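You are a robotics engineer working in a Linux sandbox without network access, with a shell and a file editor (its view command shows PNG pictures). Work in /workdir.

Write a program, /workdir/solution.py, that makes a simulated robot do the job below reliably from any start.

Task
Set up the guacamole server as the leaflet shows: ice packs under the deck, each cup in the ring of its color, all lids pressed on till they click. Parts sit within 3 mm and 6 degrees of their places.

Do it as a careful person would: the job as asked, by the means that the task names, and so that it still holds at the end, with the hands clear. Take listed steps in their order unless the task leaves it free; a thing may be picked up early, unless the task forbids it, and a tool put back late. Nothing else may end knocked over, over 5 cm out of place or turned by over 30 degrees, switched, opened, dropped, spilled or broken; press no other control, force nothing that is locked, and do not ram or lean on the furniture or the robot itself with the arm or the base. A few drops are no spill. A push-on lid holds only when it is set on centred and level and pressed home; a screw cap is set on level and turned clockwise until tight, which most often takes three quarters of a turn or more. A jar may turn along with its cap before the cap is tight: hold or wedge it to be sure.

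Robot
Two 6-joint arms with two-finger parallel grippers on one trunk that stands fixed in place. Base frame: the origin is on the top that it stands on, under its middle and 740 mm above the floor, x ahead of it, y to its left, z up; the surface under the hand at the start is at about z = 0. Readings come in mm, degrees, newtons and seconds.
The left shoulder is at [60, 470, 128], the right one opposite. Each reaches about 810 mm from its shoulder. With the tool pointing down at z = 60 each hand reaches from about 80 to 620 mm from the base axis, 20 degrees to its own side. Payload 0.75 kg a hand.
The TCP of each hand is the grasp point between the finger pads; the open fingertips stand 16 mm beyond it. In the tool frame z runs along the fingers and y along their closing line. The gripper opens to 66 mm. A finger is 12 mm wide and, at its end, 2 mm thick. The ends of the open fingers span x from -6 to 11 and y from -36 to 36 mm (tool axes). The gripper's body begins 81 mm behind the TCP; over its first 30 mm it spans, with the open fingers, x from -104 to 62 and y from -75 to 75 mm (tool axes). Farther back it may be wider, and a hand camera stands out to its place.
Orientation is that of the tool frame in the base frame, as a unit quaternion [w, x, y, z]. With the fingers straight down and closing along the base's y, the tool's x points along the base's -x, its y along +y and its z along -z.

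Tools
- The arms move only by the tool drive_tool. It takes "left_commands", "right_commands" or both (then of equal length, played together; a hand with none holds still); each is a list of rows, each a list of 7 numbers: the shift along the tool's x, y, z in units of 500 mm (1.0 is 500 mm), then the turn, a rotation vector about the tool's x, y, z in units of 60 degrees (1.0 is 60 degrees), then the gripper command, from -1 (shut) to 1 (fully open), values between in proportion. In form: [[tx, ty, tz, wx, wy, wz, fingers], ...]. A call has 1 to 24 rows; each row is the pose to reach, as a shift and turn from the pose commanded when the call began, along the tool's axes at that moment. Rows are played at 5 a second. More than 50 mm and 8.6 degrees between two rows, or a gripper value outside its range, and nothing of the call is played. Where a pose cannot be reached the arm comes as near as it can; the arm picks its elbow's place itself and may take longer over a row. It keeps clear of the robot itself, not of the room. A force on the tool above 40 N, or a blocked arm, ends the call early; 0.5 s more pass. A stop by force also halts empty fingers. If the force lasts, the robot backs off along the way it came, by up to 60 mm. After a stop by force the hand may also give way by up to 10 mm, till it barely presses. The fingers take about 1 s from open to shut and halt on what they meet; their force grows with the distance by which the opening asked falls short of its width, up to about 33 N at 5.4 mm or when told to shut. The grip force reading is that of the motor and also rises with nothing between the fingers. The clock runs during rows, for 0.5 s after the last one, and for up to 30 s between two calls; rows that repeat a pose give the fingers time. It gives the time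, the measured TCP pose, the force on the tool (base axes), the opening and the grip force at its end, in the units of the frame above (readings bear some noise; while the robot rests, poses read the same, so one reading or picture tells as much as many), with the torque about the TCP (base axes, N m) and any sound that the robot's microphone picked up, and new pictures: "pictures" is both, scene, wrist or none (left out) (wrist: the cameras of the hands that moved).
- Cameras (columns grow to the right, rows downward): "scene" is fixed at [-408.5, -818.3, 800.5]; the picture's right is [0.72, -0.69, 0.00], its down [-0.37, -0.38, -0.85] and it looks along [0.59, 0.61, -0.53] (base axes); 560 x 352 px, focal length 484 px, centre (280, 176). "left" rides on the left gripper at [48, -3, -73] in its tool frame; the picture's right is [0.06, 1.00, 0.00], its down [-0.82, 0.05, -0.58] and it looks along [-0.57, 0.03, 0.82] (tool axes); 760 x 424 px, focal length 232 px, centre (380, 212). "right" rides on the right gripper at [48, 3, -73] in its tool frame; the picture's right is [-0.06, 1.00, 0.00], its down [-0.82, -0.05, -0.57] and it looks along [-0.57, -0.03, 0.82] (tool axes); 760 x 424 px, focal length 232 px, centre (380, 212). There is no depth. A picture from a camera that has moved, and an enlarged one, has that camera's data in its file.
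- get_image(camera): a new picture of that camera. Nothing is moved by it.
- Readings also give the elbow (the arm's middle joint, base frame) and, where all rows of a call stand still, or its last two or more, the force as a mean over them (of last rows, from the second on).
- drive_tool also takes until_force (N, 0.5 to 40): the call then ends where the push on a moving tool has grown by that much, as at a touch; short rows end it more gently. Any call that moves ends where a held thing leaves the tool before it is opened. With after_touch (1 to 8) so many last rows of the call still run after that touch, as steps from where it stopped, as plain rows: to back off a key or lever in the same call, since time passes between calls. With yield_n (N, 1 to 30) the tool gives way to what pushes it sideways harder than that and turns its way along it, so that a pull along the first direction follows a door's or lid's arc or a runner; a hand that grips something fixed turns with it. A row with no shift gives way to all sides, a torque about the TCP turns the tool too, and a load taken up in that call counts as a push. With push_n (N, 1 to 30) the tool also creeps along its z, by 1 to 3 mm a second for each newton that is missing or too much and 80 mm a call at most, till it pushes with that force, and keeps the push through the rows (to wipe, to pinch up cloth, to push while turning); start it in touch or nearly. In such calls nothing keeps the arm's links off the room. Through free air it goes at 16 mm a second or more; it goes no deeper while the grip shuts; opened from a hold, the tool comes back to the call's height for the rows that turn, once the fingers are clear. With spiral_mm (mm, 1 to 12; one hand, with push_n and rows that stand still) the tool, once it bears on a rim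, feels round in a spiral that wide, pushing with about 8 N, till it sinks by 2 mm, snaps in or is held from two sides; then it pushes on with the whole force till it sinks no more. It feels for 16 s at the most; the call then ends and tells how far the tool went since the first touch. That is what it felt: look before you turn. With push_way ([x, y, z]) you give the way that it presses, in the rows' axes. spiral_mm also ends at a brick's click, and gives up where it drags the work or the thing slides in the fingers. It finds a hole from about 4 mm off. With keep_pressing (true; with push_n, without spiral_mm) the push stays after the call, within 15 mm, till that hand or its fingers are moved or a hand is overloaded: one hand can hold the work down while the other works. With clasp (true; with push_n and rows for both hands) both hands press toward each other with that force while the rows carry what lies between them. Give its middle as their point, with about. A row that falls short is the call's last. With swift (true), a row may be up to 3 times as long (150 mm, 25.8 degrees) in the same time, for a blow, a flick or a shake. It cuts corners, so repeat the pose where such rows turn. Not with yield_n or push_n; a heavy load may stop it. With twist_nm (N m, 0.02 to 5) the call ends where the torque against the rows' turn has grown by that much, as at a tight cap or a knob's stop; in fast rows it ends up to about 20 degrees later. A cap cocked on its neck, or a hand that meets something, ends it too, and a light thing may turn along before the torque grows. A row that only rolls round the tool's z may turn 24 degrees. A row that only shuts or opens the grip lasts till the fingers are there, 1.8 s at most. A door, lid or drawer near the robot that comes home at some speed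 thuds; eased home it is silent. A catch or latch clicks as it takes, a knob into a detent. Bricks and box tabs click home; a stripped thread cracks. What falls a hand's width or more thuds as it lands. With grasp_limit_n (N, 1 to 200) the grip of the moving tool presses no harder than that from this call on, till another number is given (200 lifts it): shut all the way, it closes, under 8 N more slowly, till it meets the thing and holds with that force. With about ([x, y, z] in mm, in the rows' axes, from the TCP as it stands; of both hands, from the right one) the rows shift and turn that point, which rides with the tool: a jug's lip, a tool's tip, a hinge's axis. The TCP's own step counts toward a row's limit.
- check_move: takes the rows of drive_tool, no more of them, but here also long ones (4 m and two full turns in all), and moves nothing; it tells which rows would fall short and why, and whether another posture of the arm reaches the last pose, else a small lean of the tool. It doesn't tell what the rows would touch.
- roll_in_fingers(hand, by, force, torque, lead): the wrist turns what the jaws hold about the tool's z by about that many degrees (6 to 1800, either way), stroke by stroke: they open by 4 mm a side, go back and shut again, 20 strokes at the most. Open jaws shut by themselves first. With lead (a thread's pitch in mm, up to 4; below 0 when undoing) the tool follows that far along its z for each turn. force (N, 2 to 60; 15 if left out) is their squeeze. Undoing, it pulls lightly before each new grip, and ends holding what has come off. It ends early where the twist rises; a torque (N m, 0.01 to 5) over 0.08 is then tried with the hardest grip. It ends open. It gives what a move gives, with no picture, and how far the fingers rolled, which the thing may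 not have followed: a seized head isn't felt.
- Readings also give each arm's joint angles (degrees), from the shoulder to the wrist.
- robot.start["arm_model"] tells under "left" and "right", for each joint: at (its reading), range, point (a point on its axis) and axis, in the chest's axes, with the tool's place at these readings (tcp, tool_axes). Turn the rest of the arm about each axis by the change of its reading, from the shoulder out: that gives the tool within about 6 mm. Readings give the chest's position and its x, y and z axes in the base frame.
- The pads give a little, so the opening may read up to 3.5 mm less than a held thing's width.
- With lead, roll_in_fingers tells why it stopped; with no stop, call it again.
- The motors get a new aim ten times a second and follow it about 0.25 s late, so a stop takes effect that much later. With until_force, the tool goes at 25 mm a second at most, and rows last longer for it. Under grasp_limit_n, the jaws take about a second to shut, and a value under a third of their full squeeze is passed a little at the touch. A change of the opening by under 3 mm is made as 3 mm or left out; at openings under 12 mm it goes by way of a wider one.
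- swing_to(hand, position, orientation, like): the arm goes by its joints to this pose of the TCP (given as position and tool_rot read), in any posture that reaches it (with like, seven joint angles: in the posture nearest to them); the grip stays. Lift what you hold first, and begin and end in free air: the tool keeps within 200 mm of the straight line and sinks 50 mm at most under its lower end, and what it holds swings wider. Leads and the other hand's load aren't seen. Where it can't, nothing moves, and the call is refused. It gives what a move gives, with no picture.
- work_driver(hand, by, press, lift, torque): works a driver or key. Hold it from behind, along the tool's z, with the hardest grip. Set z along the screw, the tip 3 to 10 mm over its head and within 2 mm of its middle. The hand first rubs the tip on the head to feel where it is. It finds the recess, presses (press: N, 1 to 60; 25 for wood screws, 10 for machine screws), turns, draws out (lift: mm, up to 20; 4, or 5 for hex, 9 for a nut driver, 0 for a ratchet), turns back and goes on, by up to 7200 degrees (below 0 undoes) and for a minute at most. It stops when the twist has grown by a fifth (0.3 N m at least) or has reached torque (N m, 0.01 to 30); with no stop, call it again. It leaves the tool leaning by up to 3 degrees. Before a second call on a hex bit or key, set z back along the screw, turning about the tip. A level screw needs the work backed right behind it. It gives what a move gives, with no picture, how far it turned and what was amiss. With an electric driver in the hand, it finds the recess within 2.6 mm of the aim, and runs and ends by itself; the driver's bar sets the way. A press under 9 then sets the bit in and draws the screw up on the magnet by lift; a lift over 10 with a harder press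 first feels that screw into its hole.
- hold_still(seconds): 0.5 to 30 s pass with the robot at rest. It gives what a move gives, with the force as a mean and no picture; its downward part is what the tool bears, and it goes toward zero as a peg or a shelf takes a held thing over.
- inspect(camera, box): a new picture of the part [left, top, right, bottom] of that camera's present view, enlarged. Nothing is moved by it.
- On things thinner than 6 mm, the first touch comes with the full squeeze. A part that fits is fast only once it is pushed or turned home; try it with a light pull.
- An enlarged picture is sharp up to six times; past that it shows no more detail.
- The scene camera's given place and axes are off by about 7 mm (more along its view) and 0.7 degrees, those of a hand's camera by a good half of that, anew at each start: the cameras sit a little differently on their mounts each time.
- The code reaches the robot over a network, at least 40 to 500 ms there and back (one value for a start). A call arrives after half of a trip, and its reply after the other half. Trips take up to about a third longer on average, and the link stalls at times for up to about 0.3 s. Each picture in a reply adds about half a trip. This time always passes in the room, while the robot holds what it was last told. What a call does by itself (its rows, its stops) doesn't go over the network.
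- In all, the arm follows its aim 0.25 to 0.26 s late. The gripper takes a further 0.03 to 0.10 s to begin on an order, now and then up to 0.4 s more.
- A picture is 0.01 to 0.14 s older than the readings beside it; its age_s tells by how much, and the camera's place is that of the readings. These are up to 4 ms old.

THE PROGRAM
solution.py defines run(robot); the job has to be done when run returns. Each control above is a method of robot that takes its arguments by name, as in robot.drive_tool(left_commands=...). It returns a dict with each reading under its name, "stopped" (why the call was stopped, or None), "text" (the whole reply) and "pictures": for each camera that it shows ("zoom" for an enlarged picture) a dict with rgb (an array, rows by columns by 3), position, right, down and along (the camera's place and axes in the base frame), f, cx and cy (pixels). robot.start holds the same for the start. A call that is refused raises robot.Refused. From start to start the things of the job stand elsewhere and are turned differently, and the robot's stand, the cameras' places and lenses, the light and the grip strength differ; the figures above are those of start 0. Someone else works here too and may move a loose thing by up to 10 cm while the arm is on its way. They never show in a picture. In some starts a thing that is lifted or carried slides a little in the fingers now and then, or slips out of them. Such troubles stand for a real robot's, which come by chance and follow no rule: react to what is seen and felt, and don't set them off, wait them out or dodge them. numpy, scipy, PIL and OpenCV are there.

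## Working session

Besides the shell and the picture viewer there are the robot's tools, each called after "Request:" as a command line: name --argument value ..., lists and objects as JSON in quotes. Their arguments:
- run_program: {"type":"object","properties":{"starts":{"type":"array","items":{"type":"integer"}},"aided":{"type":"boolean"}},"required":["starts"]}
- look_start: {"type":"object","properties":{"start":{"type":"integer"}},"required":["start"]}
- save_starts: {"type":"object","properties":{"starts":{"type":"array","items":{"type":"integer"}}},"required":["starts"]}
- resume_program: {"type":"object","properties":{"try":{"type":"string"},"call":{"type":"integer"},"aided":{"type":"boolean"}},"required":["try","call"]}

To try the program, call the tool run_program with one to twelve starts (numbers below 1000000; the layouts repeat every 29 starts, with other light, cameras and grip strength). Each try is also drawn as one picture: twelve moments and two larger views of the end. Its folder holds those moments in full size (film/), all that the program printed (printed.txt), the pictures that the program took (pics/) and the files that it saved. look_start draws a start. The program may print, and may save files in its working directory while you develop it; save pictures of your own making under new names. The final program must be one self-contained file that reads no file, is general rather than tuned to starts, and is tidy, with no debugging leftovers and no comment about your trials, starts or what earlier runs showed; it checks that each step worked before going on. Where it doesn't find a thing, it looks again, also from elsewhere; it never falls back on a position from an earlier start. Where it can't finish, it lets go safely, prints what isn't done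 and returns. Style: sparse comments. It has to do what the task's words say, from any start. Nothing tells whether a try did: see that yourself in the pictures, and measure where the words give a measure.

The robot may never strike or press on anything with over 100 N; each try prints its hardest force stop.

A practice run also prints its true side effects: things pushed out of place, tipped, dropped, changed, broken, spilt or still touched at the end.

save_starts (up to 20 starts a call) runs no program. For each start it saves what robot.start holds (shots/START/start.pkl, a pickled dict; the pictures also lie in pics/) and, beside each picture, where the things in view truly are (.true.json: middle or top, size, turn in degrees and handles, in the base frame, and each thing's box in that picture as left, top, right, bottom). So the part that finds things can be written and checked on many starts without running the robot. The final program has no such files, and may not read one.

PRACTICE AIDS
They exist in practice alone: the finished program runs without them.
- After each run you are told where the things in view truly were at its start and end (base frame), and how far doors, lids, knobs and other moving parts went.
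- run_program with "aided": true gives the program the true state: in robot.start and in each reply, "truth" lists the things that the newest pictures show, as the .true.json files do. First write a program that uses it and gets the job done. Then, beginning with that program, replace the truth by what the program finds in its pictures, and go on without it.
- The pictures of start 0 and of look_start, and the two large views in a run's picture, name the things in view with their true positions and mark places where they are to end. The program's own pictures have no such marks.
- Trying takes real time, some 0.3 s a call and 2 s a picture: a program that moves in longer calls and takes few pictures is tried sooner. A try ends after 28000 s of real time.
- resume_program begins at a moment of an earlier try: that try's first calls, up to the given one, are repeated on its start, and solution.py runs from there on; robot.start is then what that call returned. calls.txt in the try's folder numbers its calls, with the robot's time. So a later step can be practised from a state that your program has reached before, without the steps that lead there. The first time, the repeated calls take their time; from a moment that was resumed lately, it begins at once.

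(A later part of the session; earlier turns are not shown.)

Request:
run_program --starts '[1,6,9,12,15,17,23,26,27,28]' --aided true

```text
start 1: the program ran to its end; ended at 74 s after 37 calls; force stops 0; side effects: none; picture: runs/010_start1/film.png
truly, at the start (base frame, mm): ice tub middle [310.0, 39.0, 25.0], turned -89.0 degrees; ice pack middle [508.0, 390.0, 10.0], turned 146.0 degrees; ice pack middle [454.0, 216.0, 10.0], turned -3.0 degrees; cup deck middle [257.0, 319.0, 18.0], turned 130.0 degrees; green cup middle [465.0, 78.0, 23.0], turned -112.0 degrees; red cup middle [469.0, -149.0, 23.0], turned -3.0 degrees; purple cup middle [335.0, -283.0, 23.0], turned -99.0 degrees; yellow cup middle [299.0, -158.0, 23.0], turned 25.0 degrees; white cup middle [185.0, -234.0, 23.0], turned -13.0 degrees; cup lid middle [127.0, -73.0, 11.0], turned -78.0 degrees; cup lid middle [523.0, -385.0, 11.0], turned 38.0 degrees; cup lid middle [64.0, -209.0, 11.0], turned 49.0 degrees; cup lid middle [479.0, -20.0, 11.0], turned -80.0 degrees; cup lid middle [488.0, -252.0, 11.0], turned -48.0 degrees; guacamole server leaflet middle [641.0, 47.0, 133.0], turned -89.0 degrees; pit collar middle [342.0, -443.0, 12.0], turned -90.0 degrees
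truly, at the end (base frame, mm): ice tub middle [310.0, 39.0, 25.0], turned -89.0 degrees; ice pack middle [508.0, 390.0, 10.0], turned 146.0 degrees; ice pack middle [454.0, 216.0, 10.0], turned -3.0 degrees; cup deck middle [257.0, 319.0, 18.0], turned 130.0 degrees; green cup middle [465.0, 78.0, 23.0], turned -112.0 degrees; red cup middle [469.0, -149.0, 23.0], turned -3.0 degrees; purple cup middle [335.0, -283.0, 23.0], turned -99.0 degrees; yellow cup middle [299.0, -158.0, 23.0], turned 25.0 degrees; white cup middle [185.0, -234.0, 23.0], turned -13.0 degrees; cup lid middle [127.0, -73.0, 11.0], turned -78.0 degrees; cup lid middle [523.0, -385.0, 11.0], turned 38.0 degrees; cup lid middle [64.0, -209.0, 11.0], turned 49.0 degrees; cup lid middle [479.0, -20.0, 11.0], turned -80.0 degrees; cup lid middle [488.0, -252.0, 11.0], turned -48.0 degrees; tall glass middle [342.0, -530.0, 45.0], turned -90.0 degrees; pit collar middle [254.0, -443.0, 12.0], turned -90.0 degrees

start 6: the program ran to its end; ended at 77 s after 37 calls; force stops 0; side effects: none; picture: runs/010_start6/film.png
truly, at the start (base frame, mm): ice tub middle [307.0, -20.0, 25.0], turned -90.0 degrees; ice pack middle [511.0, 305.0, 10.0], turned -62.0 degrees; ice pack middle [443.0, 139.0, 10.0], turned 2.0 degrees; cup deck middle [168.0, 268.0, 18.0], turned -127.0 degrees; green cup middle [149.0, 56.0, 23.0], turned 17.0 degrees; red cup middle [342.0, -391.0, 23.0], turned -175.0 degrees; purple cup middle [154.0, -252.0, 23.0], turned -69.0 degrees; yellow cup middle [51.0, -182.0, 23.0], turned 145.0 degrees; white cup middle [300.0, -280.0, 23.0], turned -150.0 degrees; cup lid middle [467.0, -105.0, 11.0], turned -111.0 degrees; cup lid middle [136.0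, -57.0, 11.0], turned 96.0 degrees; cup lid middle [175.0, -366.0, 11.0], turned -118.0 degrees; cup lid middle [430.0, -411.0, 11.0], turned -170.0 degrees; cup lid middle [450.0, -272.0, 11.0], turned -53.0 degrees; pit collar middle [342.0, -493.0, 12.0], turned -90.0 degrees; tall glass middle [427.0, -498.0, 45.0], turned -90.0 degrees
truly, at the end (base frame, mm): ice tub middle [307.0, -20.0, 25.0], turned -90.0 degrees; ice pack middle [511.0, 305.0, 10.0], turned -62.0 degrees; ice pack middle [443.0, 139.0, 10.0], turned 2.0 degrees; cup deck middle [168.0, 268.0, 18.0], turned -127.0 degrees; green cup middle [149.0, 56.0, 23.0], turned 17.0 degrees; red cup middle [342.0, -391.0, 23.0], turned -175.0 degrees; purple cup middle [154.0, -252.0, 23.0], turned -69.0 degrees; yellow cup middle [51.0, -182.0, 23.0], turned 145.0 degrees; white cup middle [300.0, -280.0, 23.0], turned -150.0 degrees; cup lid middle [467.0, -105.0, 11.0], turned -111.0 degrees; cup lid middle [136.0, -57.0, 11.0], turned 96.0 degrees; cup lid middle [175.0, -366.0, 11.0], turned -118.0 degrees; cup lid middle [430.0, -411.0, 11.0], turned -170.0 degrees; cup lid middle [450.0, -272.0, 11.0], turned -53.0 degrees; pit collar middle [254.0, -493.0, 12.0], turned -90.0 degrees; tall glass middle [342.0, -580.0, 45.0], turned -90.0 degrees

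start 9: the program ran to its end; ended at 81 s after 37 calls; force stops 0; side effects: none; picture: runs/010_start9/film.png
truly, at the start (base frame, mm): ice tub middle [310.0, 103.0, 25.0], turned -89.0 degrees; ice pack middle [476.0, 454.0, 10.0], turned 83.0 degrees; ice pack middle [120.0, 178.0, 10.0], turned -130.0 degrees; cup deck middle [302.0, 449.0, 18.0], turned 90.0 degrees; green cup middle [345.0, -150.0, 23.0], turned -160.0 degrees; red cup middle [290.0, -264.0, 23.0], turned 145.0 degrees; purple cup middle [169.0, -70.0, 23.0], turned 97.0 degrees; yellow cup middle [339.0, -66.0, 23.0], turned -92.0 degrees; white cup middle [447.0, -214.0, 23.0], turned -74.0 degrees; cup lid middle [145.0, 53.0, 11.0], turned 139.0 degrees; cup lid middle [104.0, -177.0, 11.0], turned 172.0 degrees; cup lid middle [109.0, -286.0, 11.0], turned -41.0 degrees; cup lid middle [545.0, -303.0, 11.0], turned -54.0 degrees; cup lid middle [449.0, -27.0, 11.0], turned -93.0 degrees; guacamole server leaflet middle [638.0, 88.0, 133.0], turned -91.0 degrees; tall glass middle [427.0, -398.0, 45.0], turned -90.0 degrees
truly, at the end (base frame, mm): ice tub middle [310.0, 103.0, 25.0], turned -89.0 degrees; ice pack middle [476.0, 454.0, 10.0], turned 83.0 degrees; ice pack middle [120.0, 178.0, 10.0], turned -130.0 degrees; cup deck middle [302.0, 449.0, 18.0], turned 90.0 degrees; green cup middle [345.0, -150.0, 23.0], turned -160.0 degrees; red cup middle [290.0, -264.0, 23.0], turned 145.0 degrees; purple cup middle [169.0, -70.0, 23.0], turned 97.0 degrees; yellow cup middle [339.0, -66.0, 23.0], turned -92.0 degrees; white cup middle [447.0, -214.0, 23.0], turned -74.0 degrees; cup lid middle [145.0, 53.0, 11.0], turned 139.0 degrees; cup lid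 middle [109.0, -286.0, 11.0], turned -41.0 degrees; cup lid middle [545.0, -303.0, 11.0], turned -54.0 degrees; cup lid middle [449.0, -27.0, 11.0], turned -93.0 degrees; tall glass middle [342.0, -480.0, 45.0], turned -90.0 degrees; pit collar middle [254.0, -480.0, 12.0], turned -90.0 degrees; pit collar middle [254.0, -393.0, 12.0], turned -90.0 degrees

start 12: the program ran to its end; ended at 77 s after 37 calls; force stops 0; side effects: none; picture: runs/010_start12/film.png
truly, at the start (base frame, mm): ice tub middle [321.0, 260.0, 25.0], turned -91.0 degrees; ice pack middle [597.0, 599.0, 10.0], turned -164.0 degrees; ice pack middle [470.0, 427.0, 10.0], turned -159.0 degrees; cup deck middle [259.0, 540.0, 18.0], turned -71.0 degrees; green cup middle [281.0, 88.0, 23.0], turned 2.0 degrees; red cup middle [119.0, 156.0, 23.0], turned 137.0 degrees; purple cup middle [396.0, -106.0, 23.0], turned -97.0 degrees; yellow cup middle [458.0, 154.0, 23.0], turned 15.0 degrees; white cup middle [150.0, -73.0, 23.0], turned 6.0 degrees; cup lid middle [154.0, 344.0, 11.0], turned 121.0 degrees; cup lid middle [279.0, -34.0, 11.0], turned 140.0 degrees; cup lid middle [392.0, -4.0, 11.0], turned 143.0 degrees; cup lid middle [562.0, -22.0, 11.0], turned 162.0 degrees; cup lid middle [459.0, 296.0, 11.0], turned -87.0 degrees; sprouting rack middle [317.0, -470.0, 41.0], turned -90.0 degrees; tall glass middle [427.0, -280.0, 45.0], turned -90.0 degrees
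truly, at the end (base frame, mm): ice tub middle [321.0, 260.0, 25.0], turned -91.0 degrees; ice pack middle [597.0, 599.0, 10.0], turned -164.0 degrees; ice pack middle [470.0, 427.0, 10.0], turned -159.0 degrees; cup deck middle [259.0, 540.0, 18.0], turned -71.0 degrees; green cup middle [281.0, 88.0, 23.0], turned 2.0 degrees; red cup middle [119.0, 156.0, 23.0], turned 137.0 degrees; purple cup middle [396.0, -106.0, 23.0], turned -97.0 degrees; yellow cup middle [458.0, 154.0, 23.0], turned 15.0 degrees; white cup middle [150.0, -73.0, 23.0], turned 6.0 degrees; cup lid middle [154.0, 344.0, 11.0], turned 121.0 degrees; cup lid middle [279.0, -34.0, 11.0], turned 140.0 degrees; cup lid middle [392.0, -4.0, 11.0], turned 143.0 degrees; cup lid middle [562.0, -22.0, 11.0], turned 162.0 degrees; cup lid middle [459.0, 296.0, 11.0], turned -87.0 degrees; sprouting rack middle [317.0, -470.0, 41.0], turned -90.0 degrees; tall glass middle [342.0, -280.0, 45.0], turned -90.0 degrees

start 15: the program ran to its end; ended at 81 s after 37 calls; force stops 0; side effects: none; picture: runs/010_start15/film.png
truly, at the start (base frame, mm): ice tub middle [235.0, -111.0, 25.0], turned 1.0 degrees; ice pack middle [450.0, 265.0, 10.0], turned -13.0 degrees; ice pack middle [431.0, 89.0, 10.0], turned -113.0 degrees; cup deck middle [251.0, 318.0, 18.0], turned 24.0 degrees; green cup middle [29.0, -182.0, 23.0], turned 4.0 degrees; red cup middle [339.0, -407.0, 23.0], turned 172.0 degrees; purple cup middle [553.0, -317.0, 23.0], turned 113.0 degrees; yellow cup middle [650.0, -349.0, 23.0], turned 16.0 degrees; white cup middle [417.0, -294.0, 23.0], turned -80.0 degrees; cup lid middle [451.0, -113.0, 11.0], turned 114.0 degrees; cup lid middle [305.0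, -246.0, 11.0], turned -86.0 degrees; cup lid middle [205.0, -346.0, 11.0], turned 18.0 degrees; cup lid middle [447.0, -416.0, 11.0], turned -101.0 degrees; cup lid middle [203.0, 96.0, 11.0], turned -59.0 degrees; tall glass middle [427.0, -498.0, 45.0], turned -90.0 degrees; guacamole server leaflet middle [635.0, -11.0, 133.0], turned -91.0 degrees
truly, at the end (base frame, mm): ice tub middle [235.0, -111.0, 25.0], turned 1.0 degrees; ice pack middle [450.0, 265.0, 10.0], turned -13.0 degrees; ice pack middle [431.0, 89.0, 10.0], turned -113.0 degrees; cup deck middle [251.0, 318.0, 18.0], turned 24.0 degrees; green cup middle [29.0, -182.0, 23.0], turned 4.0 degrees; red cup middle [339.0, -407.0, 23.0], turned 172.0 degrees; purple cup middle [553.0, -317.0, 23.0], turned 113.0 degrees; yellow cup middle [650.0, -349.0, 23.0], turned 16.0 degrees; white cup middle [417.0, -294.0, 23.0], turned -80.0 degrees; cup lid middle [451.0, -113.0, 11.0], turned 114.0 degrees; cup lid middle [305.0, -246.0, 11.0], turned -86.0 degrees; cup lid middle [205.0, -346.0, 11.0], turned 18.0 degrees; cup lid middle [447.0, -416.0, 11.0], turned -101.0 degrees; cup lid middle [203.0, 96.0, 11.0], turned -59.0 degrees; pit collar middle [254.0, -493.0, 12.0], turned -90.0 degrees; tall glass middle [342.0, -580.0, 45.0], turned -90.0 degrees

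start 17: the program ran to its end; ended at 81 s after 37 calls; force stops 0; side effects: none; picture: runs/010_start17/film.png
truly, at the start (base frame, mm): ice tub middle [215.0, -14.0, 25.0], turned -144.0 degrees; ice pack middle [397.0, 311.0, 10.0], turned -12.0 degrees; ice pack middle [453.0, 39.0, 10.0], turned -166.0 degrees; cup deck middle [174.0, 247.0, 18.0], turned -165.0 degrees; green cup middle [428.0, -299.0, 23.0], turned 164.0 degrees; red cup middle [60.0, -253.0, 23.0], turned -61.0 degrees; purple cup middle [199.0, -386.0, 23.0], turned -81.0 degrees; yellow cup middle [466.0, -197.0, 23.0], turned -79.0 degrees; white cup middle [338.0, -240.0, 23.0], turned 9.0 degrees; cup lid middle [252.0, -198.0, 11.0], turned -90.0 degrees; cup lid middle [217.0, -290.0, 11.0], turned -75.0 degrees; cup lid middle [310.0, -334.0, 11.0], turned -167.0 degrees; cup lid middle [475.0, -386.0, 11.0], turned -89.0 degrees; cup lid middle [468.0, -106.0, 11.0], turned 11.0 degrees; tall glass middle [427.0, -498.0, 45.0], turned -90.0 degrees; pit collar middle [342.0, -493.0, 12.0], turned -90.0 degrees
truly, at the end (base frame, mm): ice tub middle [215.0, -14.0, 25.0], turned -144.0 degrees; ice pack middle [397.0, 311.0, 10.0], turned -12.0 degrees; ice pack middle [453.0, 39.0, 10.0], turned -166.0 degrees; cup deck middle [174.0, 247.0, 18.0], turned -165.0 degrees; green cup middle [428.0, -299.0, 23.0], turned 164.0 degrees; red cup middle [60.0, -253.0, 23.0], turned -61.0 degrees; purple cup middle [199.0, -386.0, 23.0], turned -81.0 degrees; yellow cup middle [466.0, -197.0, 23.0], turned -79.0 degrees; white cup middle [338.0, -240.0, 23.0], turned 9.0 degrees; cup lid middle [252.0, -198.0, 11.0], turned -90.0 degrees; cup lid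 middle [217.0, -290.0, 11.0], turned -75.0 degrees; cup lid middle [310.0, -334.0, 11.0], turned -167.0 degrees; cup lid middle [475.0, -386.0, 11.0], turned -89.0 degrees; cup lid middle [468.0, -106.0, 11.0], turned 11.0 degrees; pit collar middle [254.0, -493.0, 12.0], turned -90.0 degrees; tall glass middle [342.0, -580.0, 45.0], turned -90.0 degrees

start 23: the program ran to its end; ended at 92 s after 37 calls; force stops 0; side effects: none; picture: runs/010_start23/film.png
truly, at the start (base frame, mm): ice tub middle [235.0, 244.0, 25.0], turned 176.0 degrees; ice pack middle [511.0, 483.0, 10.0], turned -135.0 degrees; ice pack middle [439.0, 299.0, 10.0], turned 26.0 degrees; cup deck middle [308.0, 558.0, 18.0], turned 0.0 degrees; green cup middle [539.0, -82.0, 23.0], turned 76.0 degrees; red cup middle [420.0, -53.0, 23.0], turned 109.0 degrees; purple cup middle [134.0, -263.0, 23.0], turned -142.0 degrees; yellow cup middle [482.0, -173.0, 23.0], turned -66.0 degrees; white cup middle [218.0, 27.0, 23.0], turned -11.0 degrees; cup lid middle [333.0, 48.0, 11.0], turned 115.0 degrees; cup lid middle [123.0, -137.0, 11.0], turned 45.0 degrees; cup lid middle [289.0, -189.0, 11.0], turned -6.0 degrees; cup lid middle [384.0, -163.0, 11.0], turned 91.0 degrees; cup lid middle [457.0, 102.0, 11.0], turned 137.0 degrees; pit collar middle [254.0, -293.0, 12.0], turned -90.0 degrees; pit collar middle [342.0, -293.0, 12.0], turned -90.0 degrees
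truly, at the end (base frame, mm): ice tub middle [235.0, 244.0, 25.0], turned 176.0 degrees; ice pack middle [511.0, 483.0, 10.0], turned -135.0 degrees; ice pack middle [439.0, 299.0, 10.0], turned 26.0 degrees; cup deck middle [308.0, 558.0, 18.0], turned 0.0 degrees; green cup middle [539.0, -82.0, 23.0], turned 76.0 degrees; red cup middle [420.0, -53.0, 23.0], turned 109.0 degrees; yellow cup middle [482.0, -173.0, 23.0], turned -66.0 degrees; white cup middle [218.0, 27.0, 23.0], turned -11.0 degrees; cup lid middle [333.0, 48.0, 11.0], turned 115.0 degrees; cup lid middle [123.0, -137.0, 11.0], turned 45.0 degrees; cup lid middle [289.0, -189.0, 11.0], turned -6.0 degrees; cup lid middle [384.0, -163.0, 11.0], turned 91.0 degrees; cup lid middle [457.0, 102.0, 11.0], turned 137.0 degrees; tall glass middle [342.0, -380.0, 45.0], turned -90.0 degrees; sprouting rack middle [317.0, -570.0, 41.0], turned -90.0 degrees; pit collar middle [254.0, -380.0, 12.0], turned -90.0 degrees

start 26: the program ran to its end; ended at 80 s after 37 calls; force stops 0; side effects: none; picture: runs/010_start26/film.png
truly, at the start (base frame, mm): ice tub middle [318.0, -50.0, 25.0], turned -92.0 degrees; ice pack middle [514.0, 312.0, 10.0], turned -49.0 degrees; ice pack middle [480.0, 74.0, 10.0], turned -9.0 degrees; cup deck middle [237.0, 236.0, 18.0], turned -78.0 degrees; green cup middle [356.0, -380.0, 23.0], turned -154.0 degrees; red cup middle [472.0, -165.0, 23.0], turned -142.0 degrees; purple cup middle [471.0, -70.0, 23.0], turned 37.0 degrees; yellow cup middle [500.0, -425.0, 23.0], turned -75.0 degrees; white cup middle [358.0, -250.0, 23.0], turned -66.0 degrees; cup lid middle [92.0, -105.0, 11.0], turned -117.0 degrees; cup lid middle [204.0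, -289.0, 11.0], turned -90.0 degrees; cup lid middle [248.0, -407.0, 11.0], turned -106.0 degrees; cup lid middle [561.0, -301.0, 11.0], turned -109.0 degrees; cup lid middle [129.0, 19.0, 11.0], turned 73.0 degrees; guacamole server leaflet middle [636.0, -17.0, 133.0], turned -89.0 degrees; pit collar middle [254.0, -493.0, 12.0], turned -90.0 degrees
truly, at the end (base frame, mm): ice tub middle [318.0, -50.0, 25.0], turned -92.0 degrees; ice pack middle [514.0, 312.0, 10.0], turned -49.0 degrees; ice pack middle [480.0, 74.0, 10.0], turned -9.0 degrees; cup deck middle [237.0, 236.0, 18.0], turned -78.0 degrees; green cup middle [356.0, -380.0, 23.0], turned -154.0 degrees; red cup middle [472.0, -165.0, 23.0], turned -142.0 degrees; purple cup middle [471.0, -70.0, 23.0], turned 37.0 degrees; yellow cup middle [500.0, -425.0, 23.0], turned -75.0 degrees; white cup middle [358.0, -250.0, 23.0], turned -66.0 degrees; cup lid middle [92.0, -105.0, 11.0], turned -117.0 degrees; cup lid middle [204.0, -289.0, 11.0], turned -90.0 degrees; cup lid middle [248.0, -407.0, 11.0], turned -106.0 degrees; cup lid middle [561.0, -301.0, 11.0], turned -109.0 degrees; cup lid middle [129.0, 19.0, 11.0], turned 73.0 degrees; pit collar middle [254.0, -493.0, 12.0], turned -90.0 degrees; tall glass middle [342.0, -580.0, 45.0], turned -90.0 degrees

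start 27: the program ran to its end; ended at 83 s after 37 calls; force stops 0; side effects: none; picture: runs/010_start27/film.png
truly, at the start (base frame, mm): ice tub middle [188.0, 16.0, 25.0], turned -5.0 degrees; ice pack middle [356.0, 287.0, 10.0], turned 63.0 degrees; ice pack middle [398.0, 57.0, 10.0], turned 28.0 degrees; cup deck middle [121.0, 253.0, 18.0], turned -152.0 degrees; green cup middle [257.0, -130.0, 23.0], turned -101.0 degrees; red cup middle [336.0, -441.0, 23.0], turned 117.0 degrees; purple cup middle [450.0, -344.0, 23.0], turned 66.0 degrees; yellow cup middle [425.0, -232.0, 23.0], turned -123.0 degrees; white cup middle [325.0, -254.0, 23.0], turned -48.0 degrees; cup lid middle [103.0, -125.0, 11.0], turned -3.0 degrees; cup lid middle [-16.0, -263.0, 11.0], turned 95.0 degrees; cup lid middle [174.0, -294.0, 11.0], turned -107.0 degrees; cup lid middle [559.0, -440.0, 11.0], turned 146.0 degrees; cup lid middle [402.0, -82.0, 11.0], turned 26.0 degrees; guacamole server leaflet middle [583.0, -70.0, 133.0], turned -90.0 degrees; tall glass middle [377.0, -548.0, 45.0], turned -90.0 degrees
truly, at the end (base frame, mm): ice tub middle [188.0, 16.0, 25.0], turned -5.0 degrees; ice pack middle [356.0, 287.0, 10.0], turned 63.0 degrees; ice pack middle [398.0, 57.0, 10.0], turned 28.0 degrees; cup deck middle [121.0, 253.0, 18.0], turned -152.0 degrees; green cup middle [257.0, -130.0, 23.0], turned -101.0 degrees; red cup middle [336.0, -441.0, 23.0], turned 117.0 degrees; purple cup middle [450.0, -344.0, 23.0], turned 66.0 degrees; yellow cup middle [425.0, -232.0, 23.0], turned -123.0 degrees; white cup middle [325.0, -254.0, 23.0], turned -48.0 degrees; cup lid middle [103.0, -125.0, 11.0], turned -3.0 degrees; cup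 lid middle [-16.0, -263.0, 11.0], turned 95.0 degrees; cup lid middle [174.0, -294.0, 11.0], turned -107.0 degrees; cup lid middle [559.0, -440.0, 11.0], turned 146.0 degrees; cup lid middle [402.0, -82.0, 11.0], turned 26.0 degrees; tall glass middle [377.0, -548.0, 45.0], turned -90.0 degrees; pit collar middle [292.0, -543.0, 12.0], turned -90.0 degrees

start 28: the program ran to its end; ended at 83 s after 37 calls; force stops 0; side effects: none; picture: runs/010_start28/film.png
truly, at the start (base frame, mm): ice tub middle [257.0, -70.0, 25.0], turned -90.0 degrees; ice pack middle [486.0, 206.0, 10.0], turned 8.0 degrees; ice pack middle [418.0, 14.0, 10.0], turned 6.0 degrees; cup deck middle [184.0, 265.0, 18.0], turned 48.0 degrees; green cup middle [110.0, -165.0, 23.0], turned 112.0 degrees; red cup middle [54.0, -310.0, 23.0], turned 78.0 degrees; purple cup middle [336.0, -323.0, 23.0], turned -69.0 degrees; yellow cup middle [402.0, -212.0, 23.0], turned -66.0 degrees; white cup middle [223.0, -327.0, 23.0], turned -82.0 degrees; cup lid middle [512.0, -413.0, 11.0], turned 122.0 degrees; cup lid middle [213.0, -240.0, 11.0], turned -82.0 degrees; cup lid middle [266.0, -458.0, 11.0], turned 89.0 degrees; cup lid middle [396.0, -447.0, 11.0], turned 47.0 degrees; cup lid middle [416.0, -115.0, 11.0], turned 87.0 degrees; tall glass middle [377.0, -548.0, 45.0], turned -90.0 degrees; pit collar middle [292.0, -543.0, 12.0], turned -90.0 degrees
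truly, at the end (base frame, mm): ice tub middle [257.0, -70.0, 25.0], turned -90.0 degrees; ice pack middle [486.0, 206.0, 10.0], turned 8.0 degrees; ice pack middle [418.0, 14.0, 10.0], turned 6.0 degrees; cup deck middle [184.0, 265.0, 18.0], turned 48.0 degrees; green cup middle [110.0, -165.0, 23.0], turned 112.0 degrees; red cup middle [54.0, -310.0, 23.0], turned 78.0 degrees; purple cup middle [336.0, -323.0, 23.0], turned -69.0 degrees; yellow cup middle [402.0, -212.0, 23.0], turned -66.0 degrees; white cup middle [223.0, -327.0, 23.0], turned -82.0 degrees; cup lid middle [512.0, -413.0, 11.0], turned 122.0 degrees; cup lid middle [213.0, -240.0, 11.0], turned -82.0 degrees; cup lid middle [266.0, -458.0, 11.0], turned 89.0 degrees; cup lid middle [396.0, -447.0, 11.0], turned 47.0 degrees; cup lid middle [416.0, -115.0, 11.0], turned 87.0 degrees; tall glass middle [377.0, -548.0, 45.0], turned -90.0 degrees; pit collar middle [292.0, -543.0, 12.0], turned -90.0 degrees
```

```bash
cd /workdir && ls . dev tmp runs && cat dev/p1_base.py dev/p3_arm.py
```

```text
.:
dev
pics
runs
shots
solution.py
start0
tmp

dev:
core0.py
dbg.py
kin0.py
p1_base.py
p3_arm.py
x0.py
x1.py

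runs:
003_start3
004_start3
005_start18
005_start3
005_start7
006_start12
007_start12
008_start12
009_start29
010_start1
010_start12
010_start15
010_start17
010_start23
010_start26
010_start27
010_start28
010_start6
010_start9

tmp:
V.pkl
a.png
b.png
c.png
cal.pkl
f1.py
f2.py
f3.py
f4.py
f5.py
g1.py
k1.py
k2.py
lay.png
lay.py
lay2.py
mont.py
mounts.pkl
p1.py
sc0.png
sc18.png
sc9.png
"""Sets up the guacamole server: ice packs, deck, cups and lids, in the leaflet's order.

Lengths are in mm, angles in degrees, poses are 4 x 4 matrices in the base frame.
"""
import itertools

import cv2
import numpy as np
from numpy.linalg import inv, norm
from scipy import ndimage

UP = np.array([0., 0., 1.])


class Trouble(Exception):
    """A step did not work."""


# ---------------------------------------------------------------- geometry

def frame(p=(0, 0, 0), R=None):
    T = np.eye(4)
    T[:3, 3] = p
    if R is not None:
        T[:3, :3] = R
    return T


def turn(x=0., y=0., z=0.):
    return cv2.Rodrigues(np.radians([float(x), y, z]))[0]


def turn_of(T):
    R = T[:3, :3]
    v = np.array([R[2, 1] - R[1, 2], R[0, 2] - R[2, 0], R[1, 0] - R[0, 1]]) / 2
    return v / max(norm(v), 1e-12) * np.degrees(np.arctan2(norm(v), (np.trace(R) - 1) / 2))


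def flat(x, y, z=0., yaw=0.):
    return frame((x, y, z), turn(z=yaw))


def apply(T, points):
    return np.asarray(points, float) @ T[:3, :3].T + T[:3, 3]


def nudged(T, step):
    return frame(T[:3, 3] + step[:3], turn(*step[3:]) @ T[:3, :3])


def offset(A, B):
    """The shift and turn that take pose B to pose A."""
    return np.concatenate([A[:3, 3] - B[:3, 3], turn_of(A[:3, :3] @ B[:3, :3].T)])


def raised(T, dz):
    return frame(T[:3, 3] + dz * UP, T[:3, :3])


def bearing(v):
    return np.degrees(np.arctan2(v[1], v[0]))


def tilt_of(T):
    return np.degrees(np.arccos(np.clip(T[2, 2], -1, 1)))


def wrap(angle, period=360):
    return (angle + period / 2) % period - period / 2


def unit(v):
    return v / (norm(v, axis=-1, keepdims=True) + 1e-12)


def pointing(heading, lean=0.):
    """Fingers down, the camera looking toward heading, the tips leaning that way."""
    return turn(z=heading) @ turn(y=180 - lean)


# ---------------------------------------------------------------- arms

SHOULDERS = {'left': np.array([60., 470., 128.]), 'right': np.array([60., -470., 128.])}
AXES = np.eye(3)[[2, 1, 1, 2, 1, 2]]
UPPER_ARM, FOREARM, HAND = np.array([60., 0., 300.]), 300., 199.7
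LINKS = [0 * UP, UPPER_ARM, FOREARM * UP, 0 * UP, HAND * UP, 0 * UP]
JOINT_RANGE = np.array([[-150, -60, 24, -80, 12, -168], [150, 67, 165, 80, 120, 168]])
FULL_OPENING = 66.


def forward(q):
    R, p = np.eye(3), np.zeros(3)
    for angle, axis, link in zip(q, AXES, LINKS):
        R = R @ turn(*(angle * axis))
        p = p + R @ link
    return frame(p, R)


def backward(T):
    wrist = T[:3, 3] - HAND * T[:3, 2]
    span, upper = norm(wrist), norm(UPPER_ARM)
    kink = np.arctan2(UPPER_ARM[0], UPPER_ARM[2])
    bend = np.arccos(np.clip((span ** 2 - upper ** 2 - FOREARM ** 2) / (2 * upper * FOREARM), -1, 1))
    lift = np.arccos(wrist[2] / span) - np.arctan2(FOREARM * np.sin(bend), upper + FOREARM * np.cos(bend))
    q = [bearing(wrist), np.degrees(lift - kink), np.degrees(bend + kink)]
    R = (turn(z=q[0]) @ turn(y=q[1] + q[2])).T @ T[:3, :3]
    return np.array(q + [bearing(R[:, 2]), tilt_of(R), bearing([-R[2, 0], R[2, 1]])])


class Arm:
    """One arm. Its poses are true ones: the readings corrected by the fitted errors."""

    def __init__(self, robot, hand):
        self.robot, self.hand, self.shoulder = robot, hand, SHOULDERS[hand]
        self.errors = np.zeros(11)  # six joint offsets, the foot's shift and its tilt
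        self.read(robot.start)
        self.command = self.read_pose
        self.synced = False
        self.opening = FULL_OPENING
        self.mount = inv(self.read_pose) @ camera_pose(robot.start['pictures'][hand])
        self.way = np.zeros(6)
        self.trim = np.zeros(6)

    def read(self, reply):
        w, *v = reply[self.hand + '_tool_rot']
        spin = unit(np.array(v, float)) * 2 * np.degrees(np.arctan2(norm(v), w))
        self.read_pose = frame(reply[self.hand + '_position'], turn(*spin))
        self.q = backward(frame(-self.shoulder) @ self.read_pose)
        self.width = reply[self.hand + '_gripper_width']
        self.force = np.array(reply[self.hand + '_ft_force'], float)
        self.reply = reply

    def foot(self, errors):
        return frame(self.shoulder + errors[6:9], turn(*errors[9:11]))

    def pose_at(self, q, errors=None):
        errors = self.errors if errors is None else errors
        return self.foot(errors) @ forward(q + errors[:6])

    @property
    def pose(self):
        return self.pose_at(self.q)

    def joints_for(self, T):
        return backward(inv(self.foot(self.errors)) @ T) - self.errors[:6]

    def leeway(self, T):
        """Degrees left to the nearest joint limit; below zero the pose is out of reach."""
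        q = self.joints_for(T)
        return min((q - JOINT_RANGE[0]).min(), (JOINT_RANGE[1] - q).min())

    def aim(self, q):
        """The pose to command so that the soft, sticking joints come to rest at q."""
        out = norm(forward(q)[:2, 3])
        sag = np.array([0, -0.0021 * out, -0.45, 0, 0, 0])
        friction = np.array([0.1, 0.0014 * out, 0.25, 0.15, 0.15, 0.1])
        return frame(self.shoulder) @ forward(q + sag + friction * self.way + self.trim)

    def play(self, aims, **options):
        grip = float(np.clip(2 * self.opening / FULL_OPENING - 1, -1, 1))
        for first in range(0, len(aims), 24):
            part = aims[first:first + 24]
            steps = [inv(self.command) @ T for T in part]
            rows = [[*(D[:3, 3] / 500).tolist(), *(turn_of(D) / 60).tolist(), grip] for D in steps]
            self.read(self.robot.drive_tool(**{self.hand + '_commands': rows}, **options))
            if self.reply['stopped']:
                log('stopped', self.hand, self.reply['stopped'])  #D
                self.command = self.nearest_on([self.command] + part)
                self.synced = False
                return False
            self.command = part[-1]
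        return True

    def nearest_on(self, path):
        line = [nudged(A, t * offset(B, A)) for A, B in zip(path, path[1:]) for t in np.linspace(0, 1, 21)]
        return min(line, key=lambda T: norm(offset(T, self.read_pose) * [1, 1, 1, 3, 3, 3]))

    def follow(self, path, pace=40., **options):
        """Goes through a list of joint vectors at pace mm a row, easing in and out."""
        knots = [self.q] + list(path)
        qs = np.vstack([np.linspace(a, b, 8, endpoint=False) for a, b in zip(knots, knots[1:])] + [knots[-1]])
        poses = [forward(q) for q in qs]
        moves = np.array([offset(B, A) for A, B in zip(poses, poses[1:])])
        cost = np.maximum(norm(moves[:, :3], axis=1) / pace, norm(moves[:, 3:], axis=1) / 7.) + 1e-9
        along = np.concatenate([[0], np.cumsum(cost)])
        speeds = np.ones(int(np.ceil(along[-1])))
        if len(speeds) > 1:
            speeds = np.concatenate([[0.35, 0.7], speeds[2:], [0.7, 0.35]])
        aims, last = [], self.q
        for s in np.cumsum(speeds) / speeds.sum() * along[-1]:
            q = np.array([np.interp(s, along, column) for column in qs.T])
            self.way = np.clip(self.way + (q - last) / 0.06, -1, 1)
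            aims.append(self.aim(q))
            last = q
        gap = offset(aims[0], self.command)
        extra = int(max(norm(gap[:3]) / 45, norm(gap[3:]) / 8))
        lead = [nudged(self.command, gap * (k + 1) / (extra + 1)) for k in range(extra)]
        return self.play(lead + aims, **options)

    def line_to(self, T, start=None):
        start = self.pose if start is None else start
        gap = offset(T, start)
        count = int(norm(gap[:3]) / 20) + 1
        return [self.joints_for(nudged(start, gap * (k + 1) / count)) for k in range(count)]

    def move(self, T, pace=20., **options):
        return self.follow(self.line_to(T), pace, **options)

    def arc_to(self, T, start, floor):
        """A swing by the joints, kept above the floor height as far as the arm reaches."""
        path = []
        for t, q in zip(np.linspace(0, 1, 13), np.linspace(self.joints_for(start), self.joints_for(T), 13)):
            P = self.pose_at(q)
            P = raised(P, max(floor, (1 - t) * start[2, 3] + t * T[2, 3]) - P[2, 3])
            path.append(self.joints_for(P) if self.leeway(P) > -4 else q)
        return path

    def above(self, T, height):
        for z in np.arange(height, T[2, 3], -5.):
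            if self.leeway(raised(T, z - T[2, 3])) > -2:
                return raised(T, z - T[2, 3])
        return T

    def travel(self, T, height, pace=40.):
        """Up to the given height, across, and down to T."""
        first, second = self.above(self.pose, height), self.above(T, height)
        self.trim *= 0.5
        across = self.arc_to(second, first, min(first[2, 3], second[2, 3]))
        return self.follow(self.line_to(first) + across + self.line_to(T, second), pace)

    def settle(self, T, within=0.6, height_within=1.5, turn_within=1., tries=8):
        """Repeats small corrections until the readings show the tool at T."""
        for k in range(tries + 1):
            miss = offset(T, self.pose)
            if norm(miss[:2]) < within and abs(miss[2]) < height_within and norm(miss[3:]) < turn_within:
                log('  settled', k, miss)  #D
                return True
            if k < tries:
                q = self.joints_for(T)
                self.trim = np.clip(self.trim + 0.6 * np.clip(q - self.q, -0.6, 0.6), -1.2, 1.2)
                self.follow([q])
        log('  unsettled', miss)  #D
        return False

    def sync(self):
        """After a stop the commanded pose is only roughly known; a swing in free air sets it."""
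        if not self.synced:
            T = raised(self.read_pose, 5)
            spin = cv2.Rodrigues(T[:3, :3].copy())[0].ravel()
            quaternion = np.append(np.cos(norm(spin) / 2), np.sin(norm(spin) / 2) * unit(spin))
            try:
                self.read(self.robot.swing_to(hand=self.hand, position=T[:3, 3].tolist(),
                                              orientation=quaternion.tolist(),
                                              like=self.reply[self.hand + '_joint angles']))
            except self.robot.Refused:
                log('sync refused')  #D
                return
            self.command, self.synced = T, True

    def grip(self, opening, rows=3, **options):
        self.opening = opening
        self.play([self.command] * rows, **options)

    def look(self):
        self.play([self.command], pictures='wrist')
        if self.hand not in self.reply['pictures']:
            return Shot(self, self.robot.get_image(camera=self.hand)['pictures'][self.hand])
        return Shot(self, self.reply['pictures'][self.hand])

    def park(self):
        T = frame(self.shoulder + [220, 0, 130], pointing(0))
        if norm(offset(T, self.pose)) > 30:
            self.travel(T, 200)
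```

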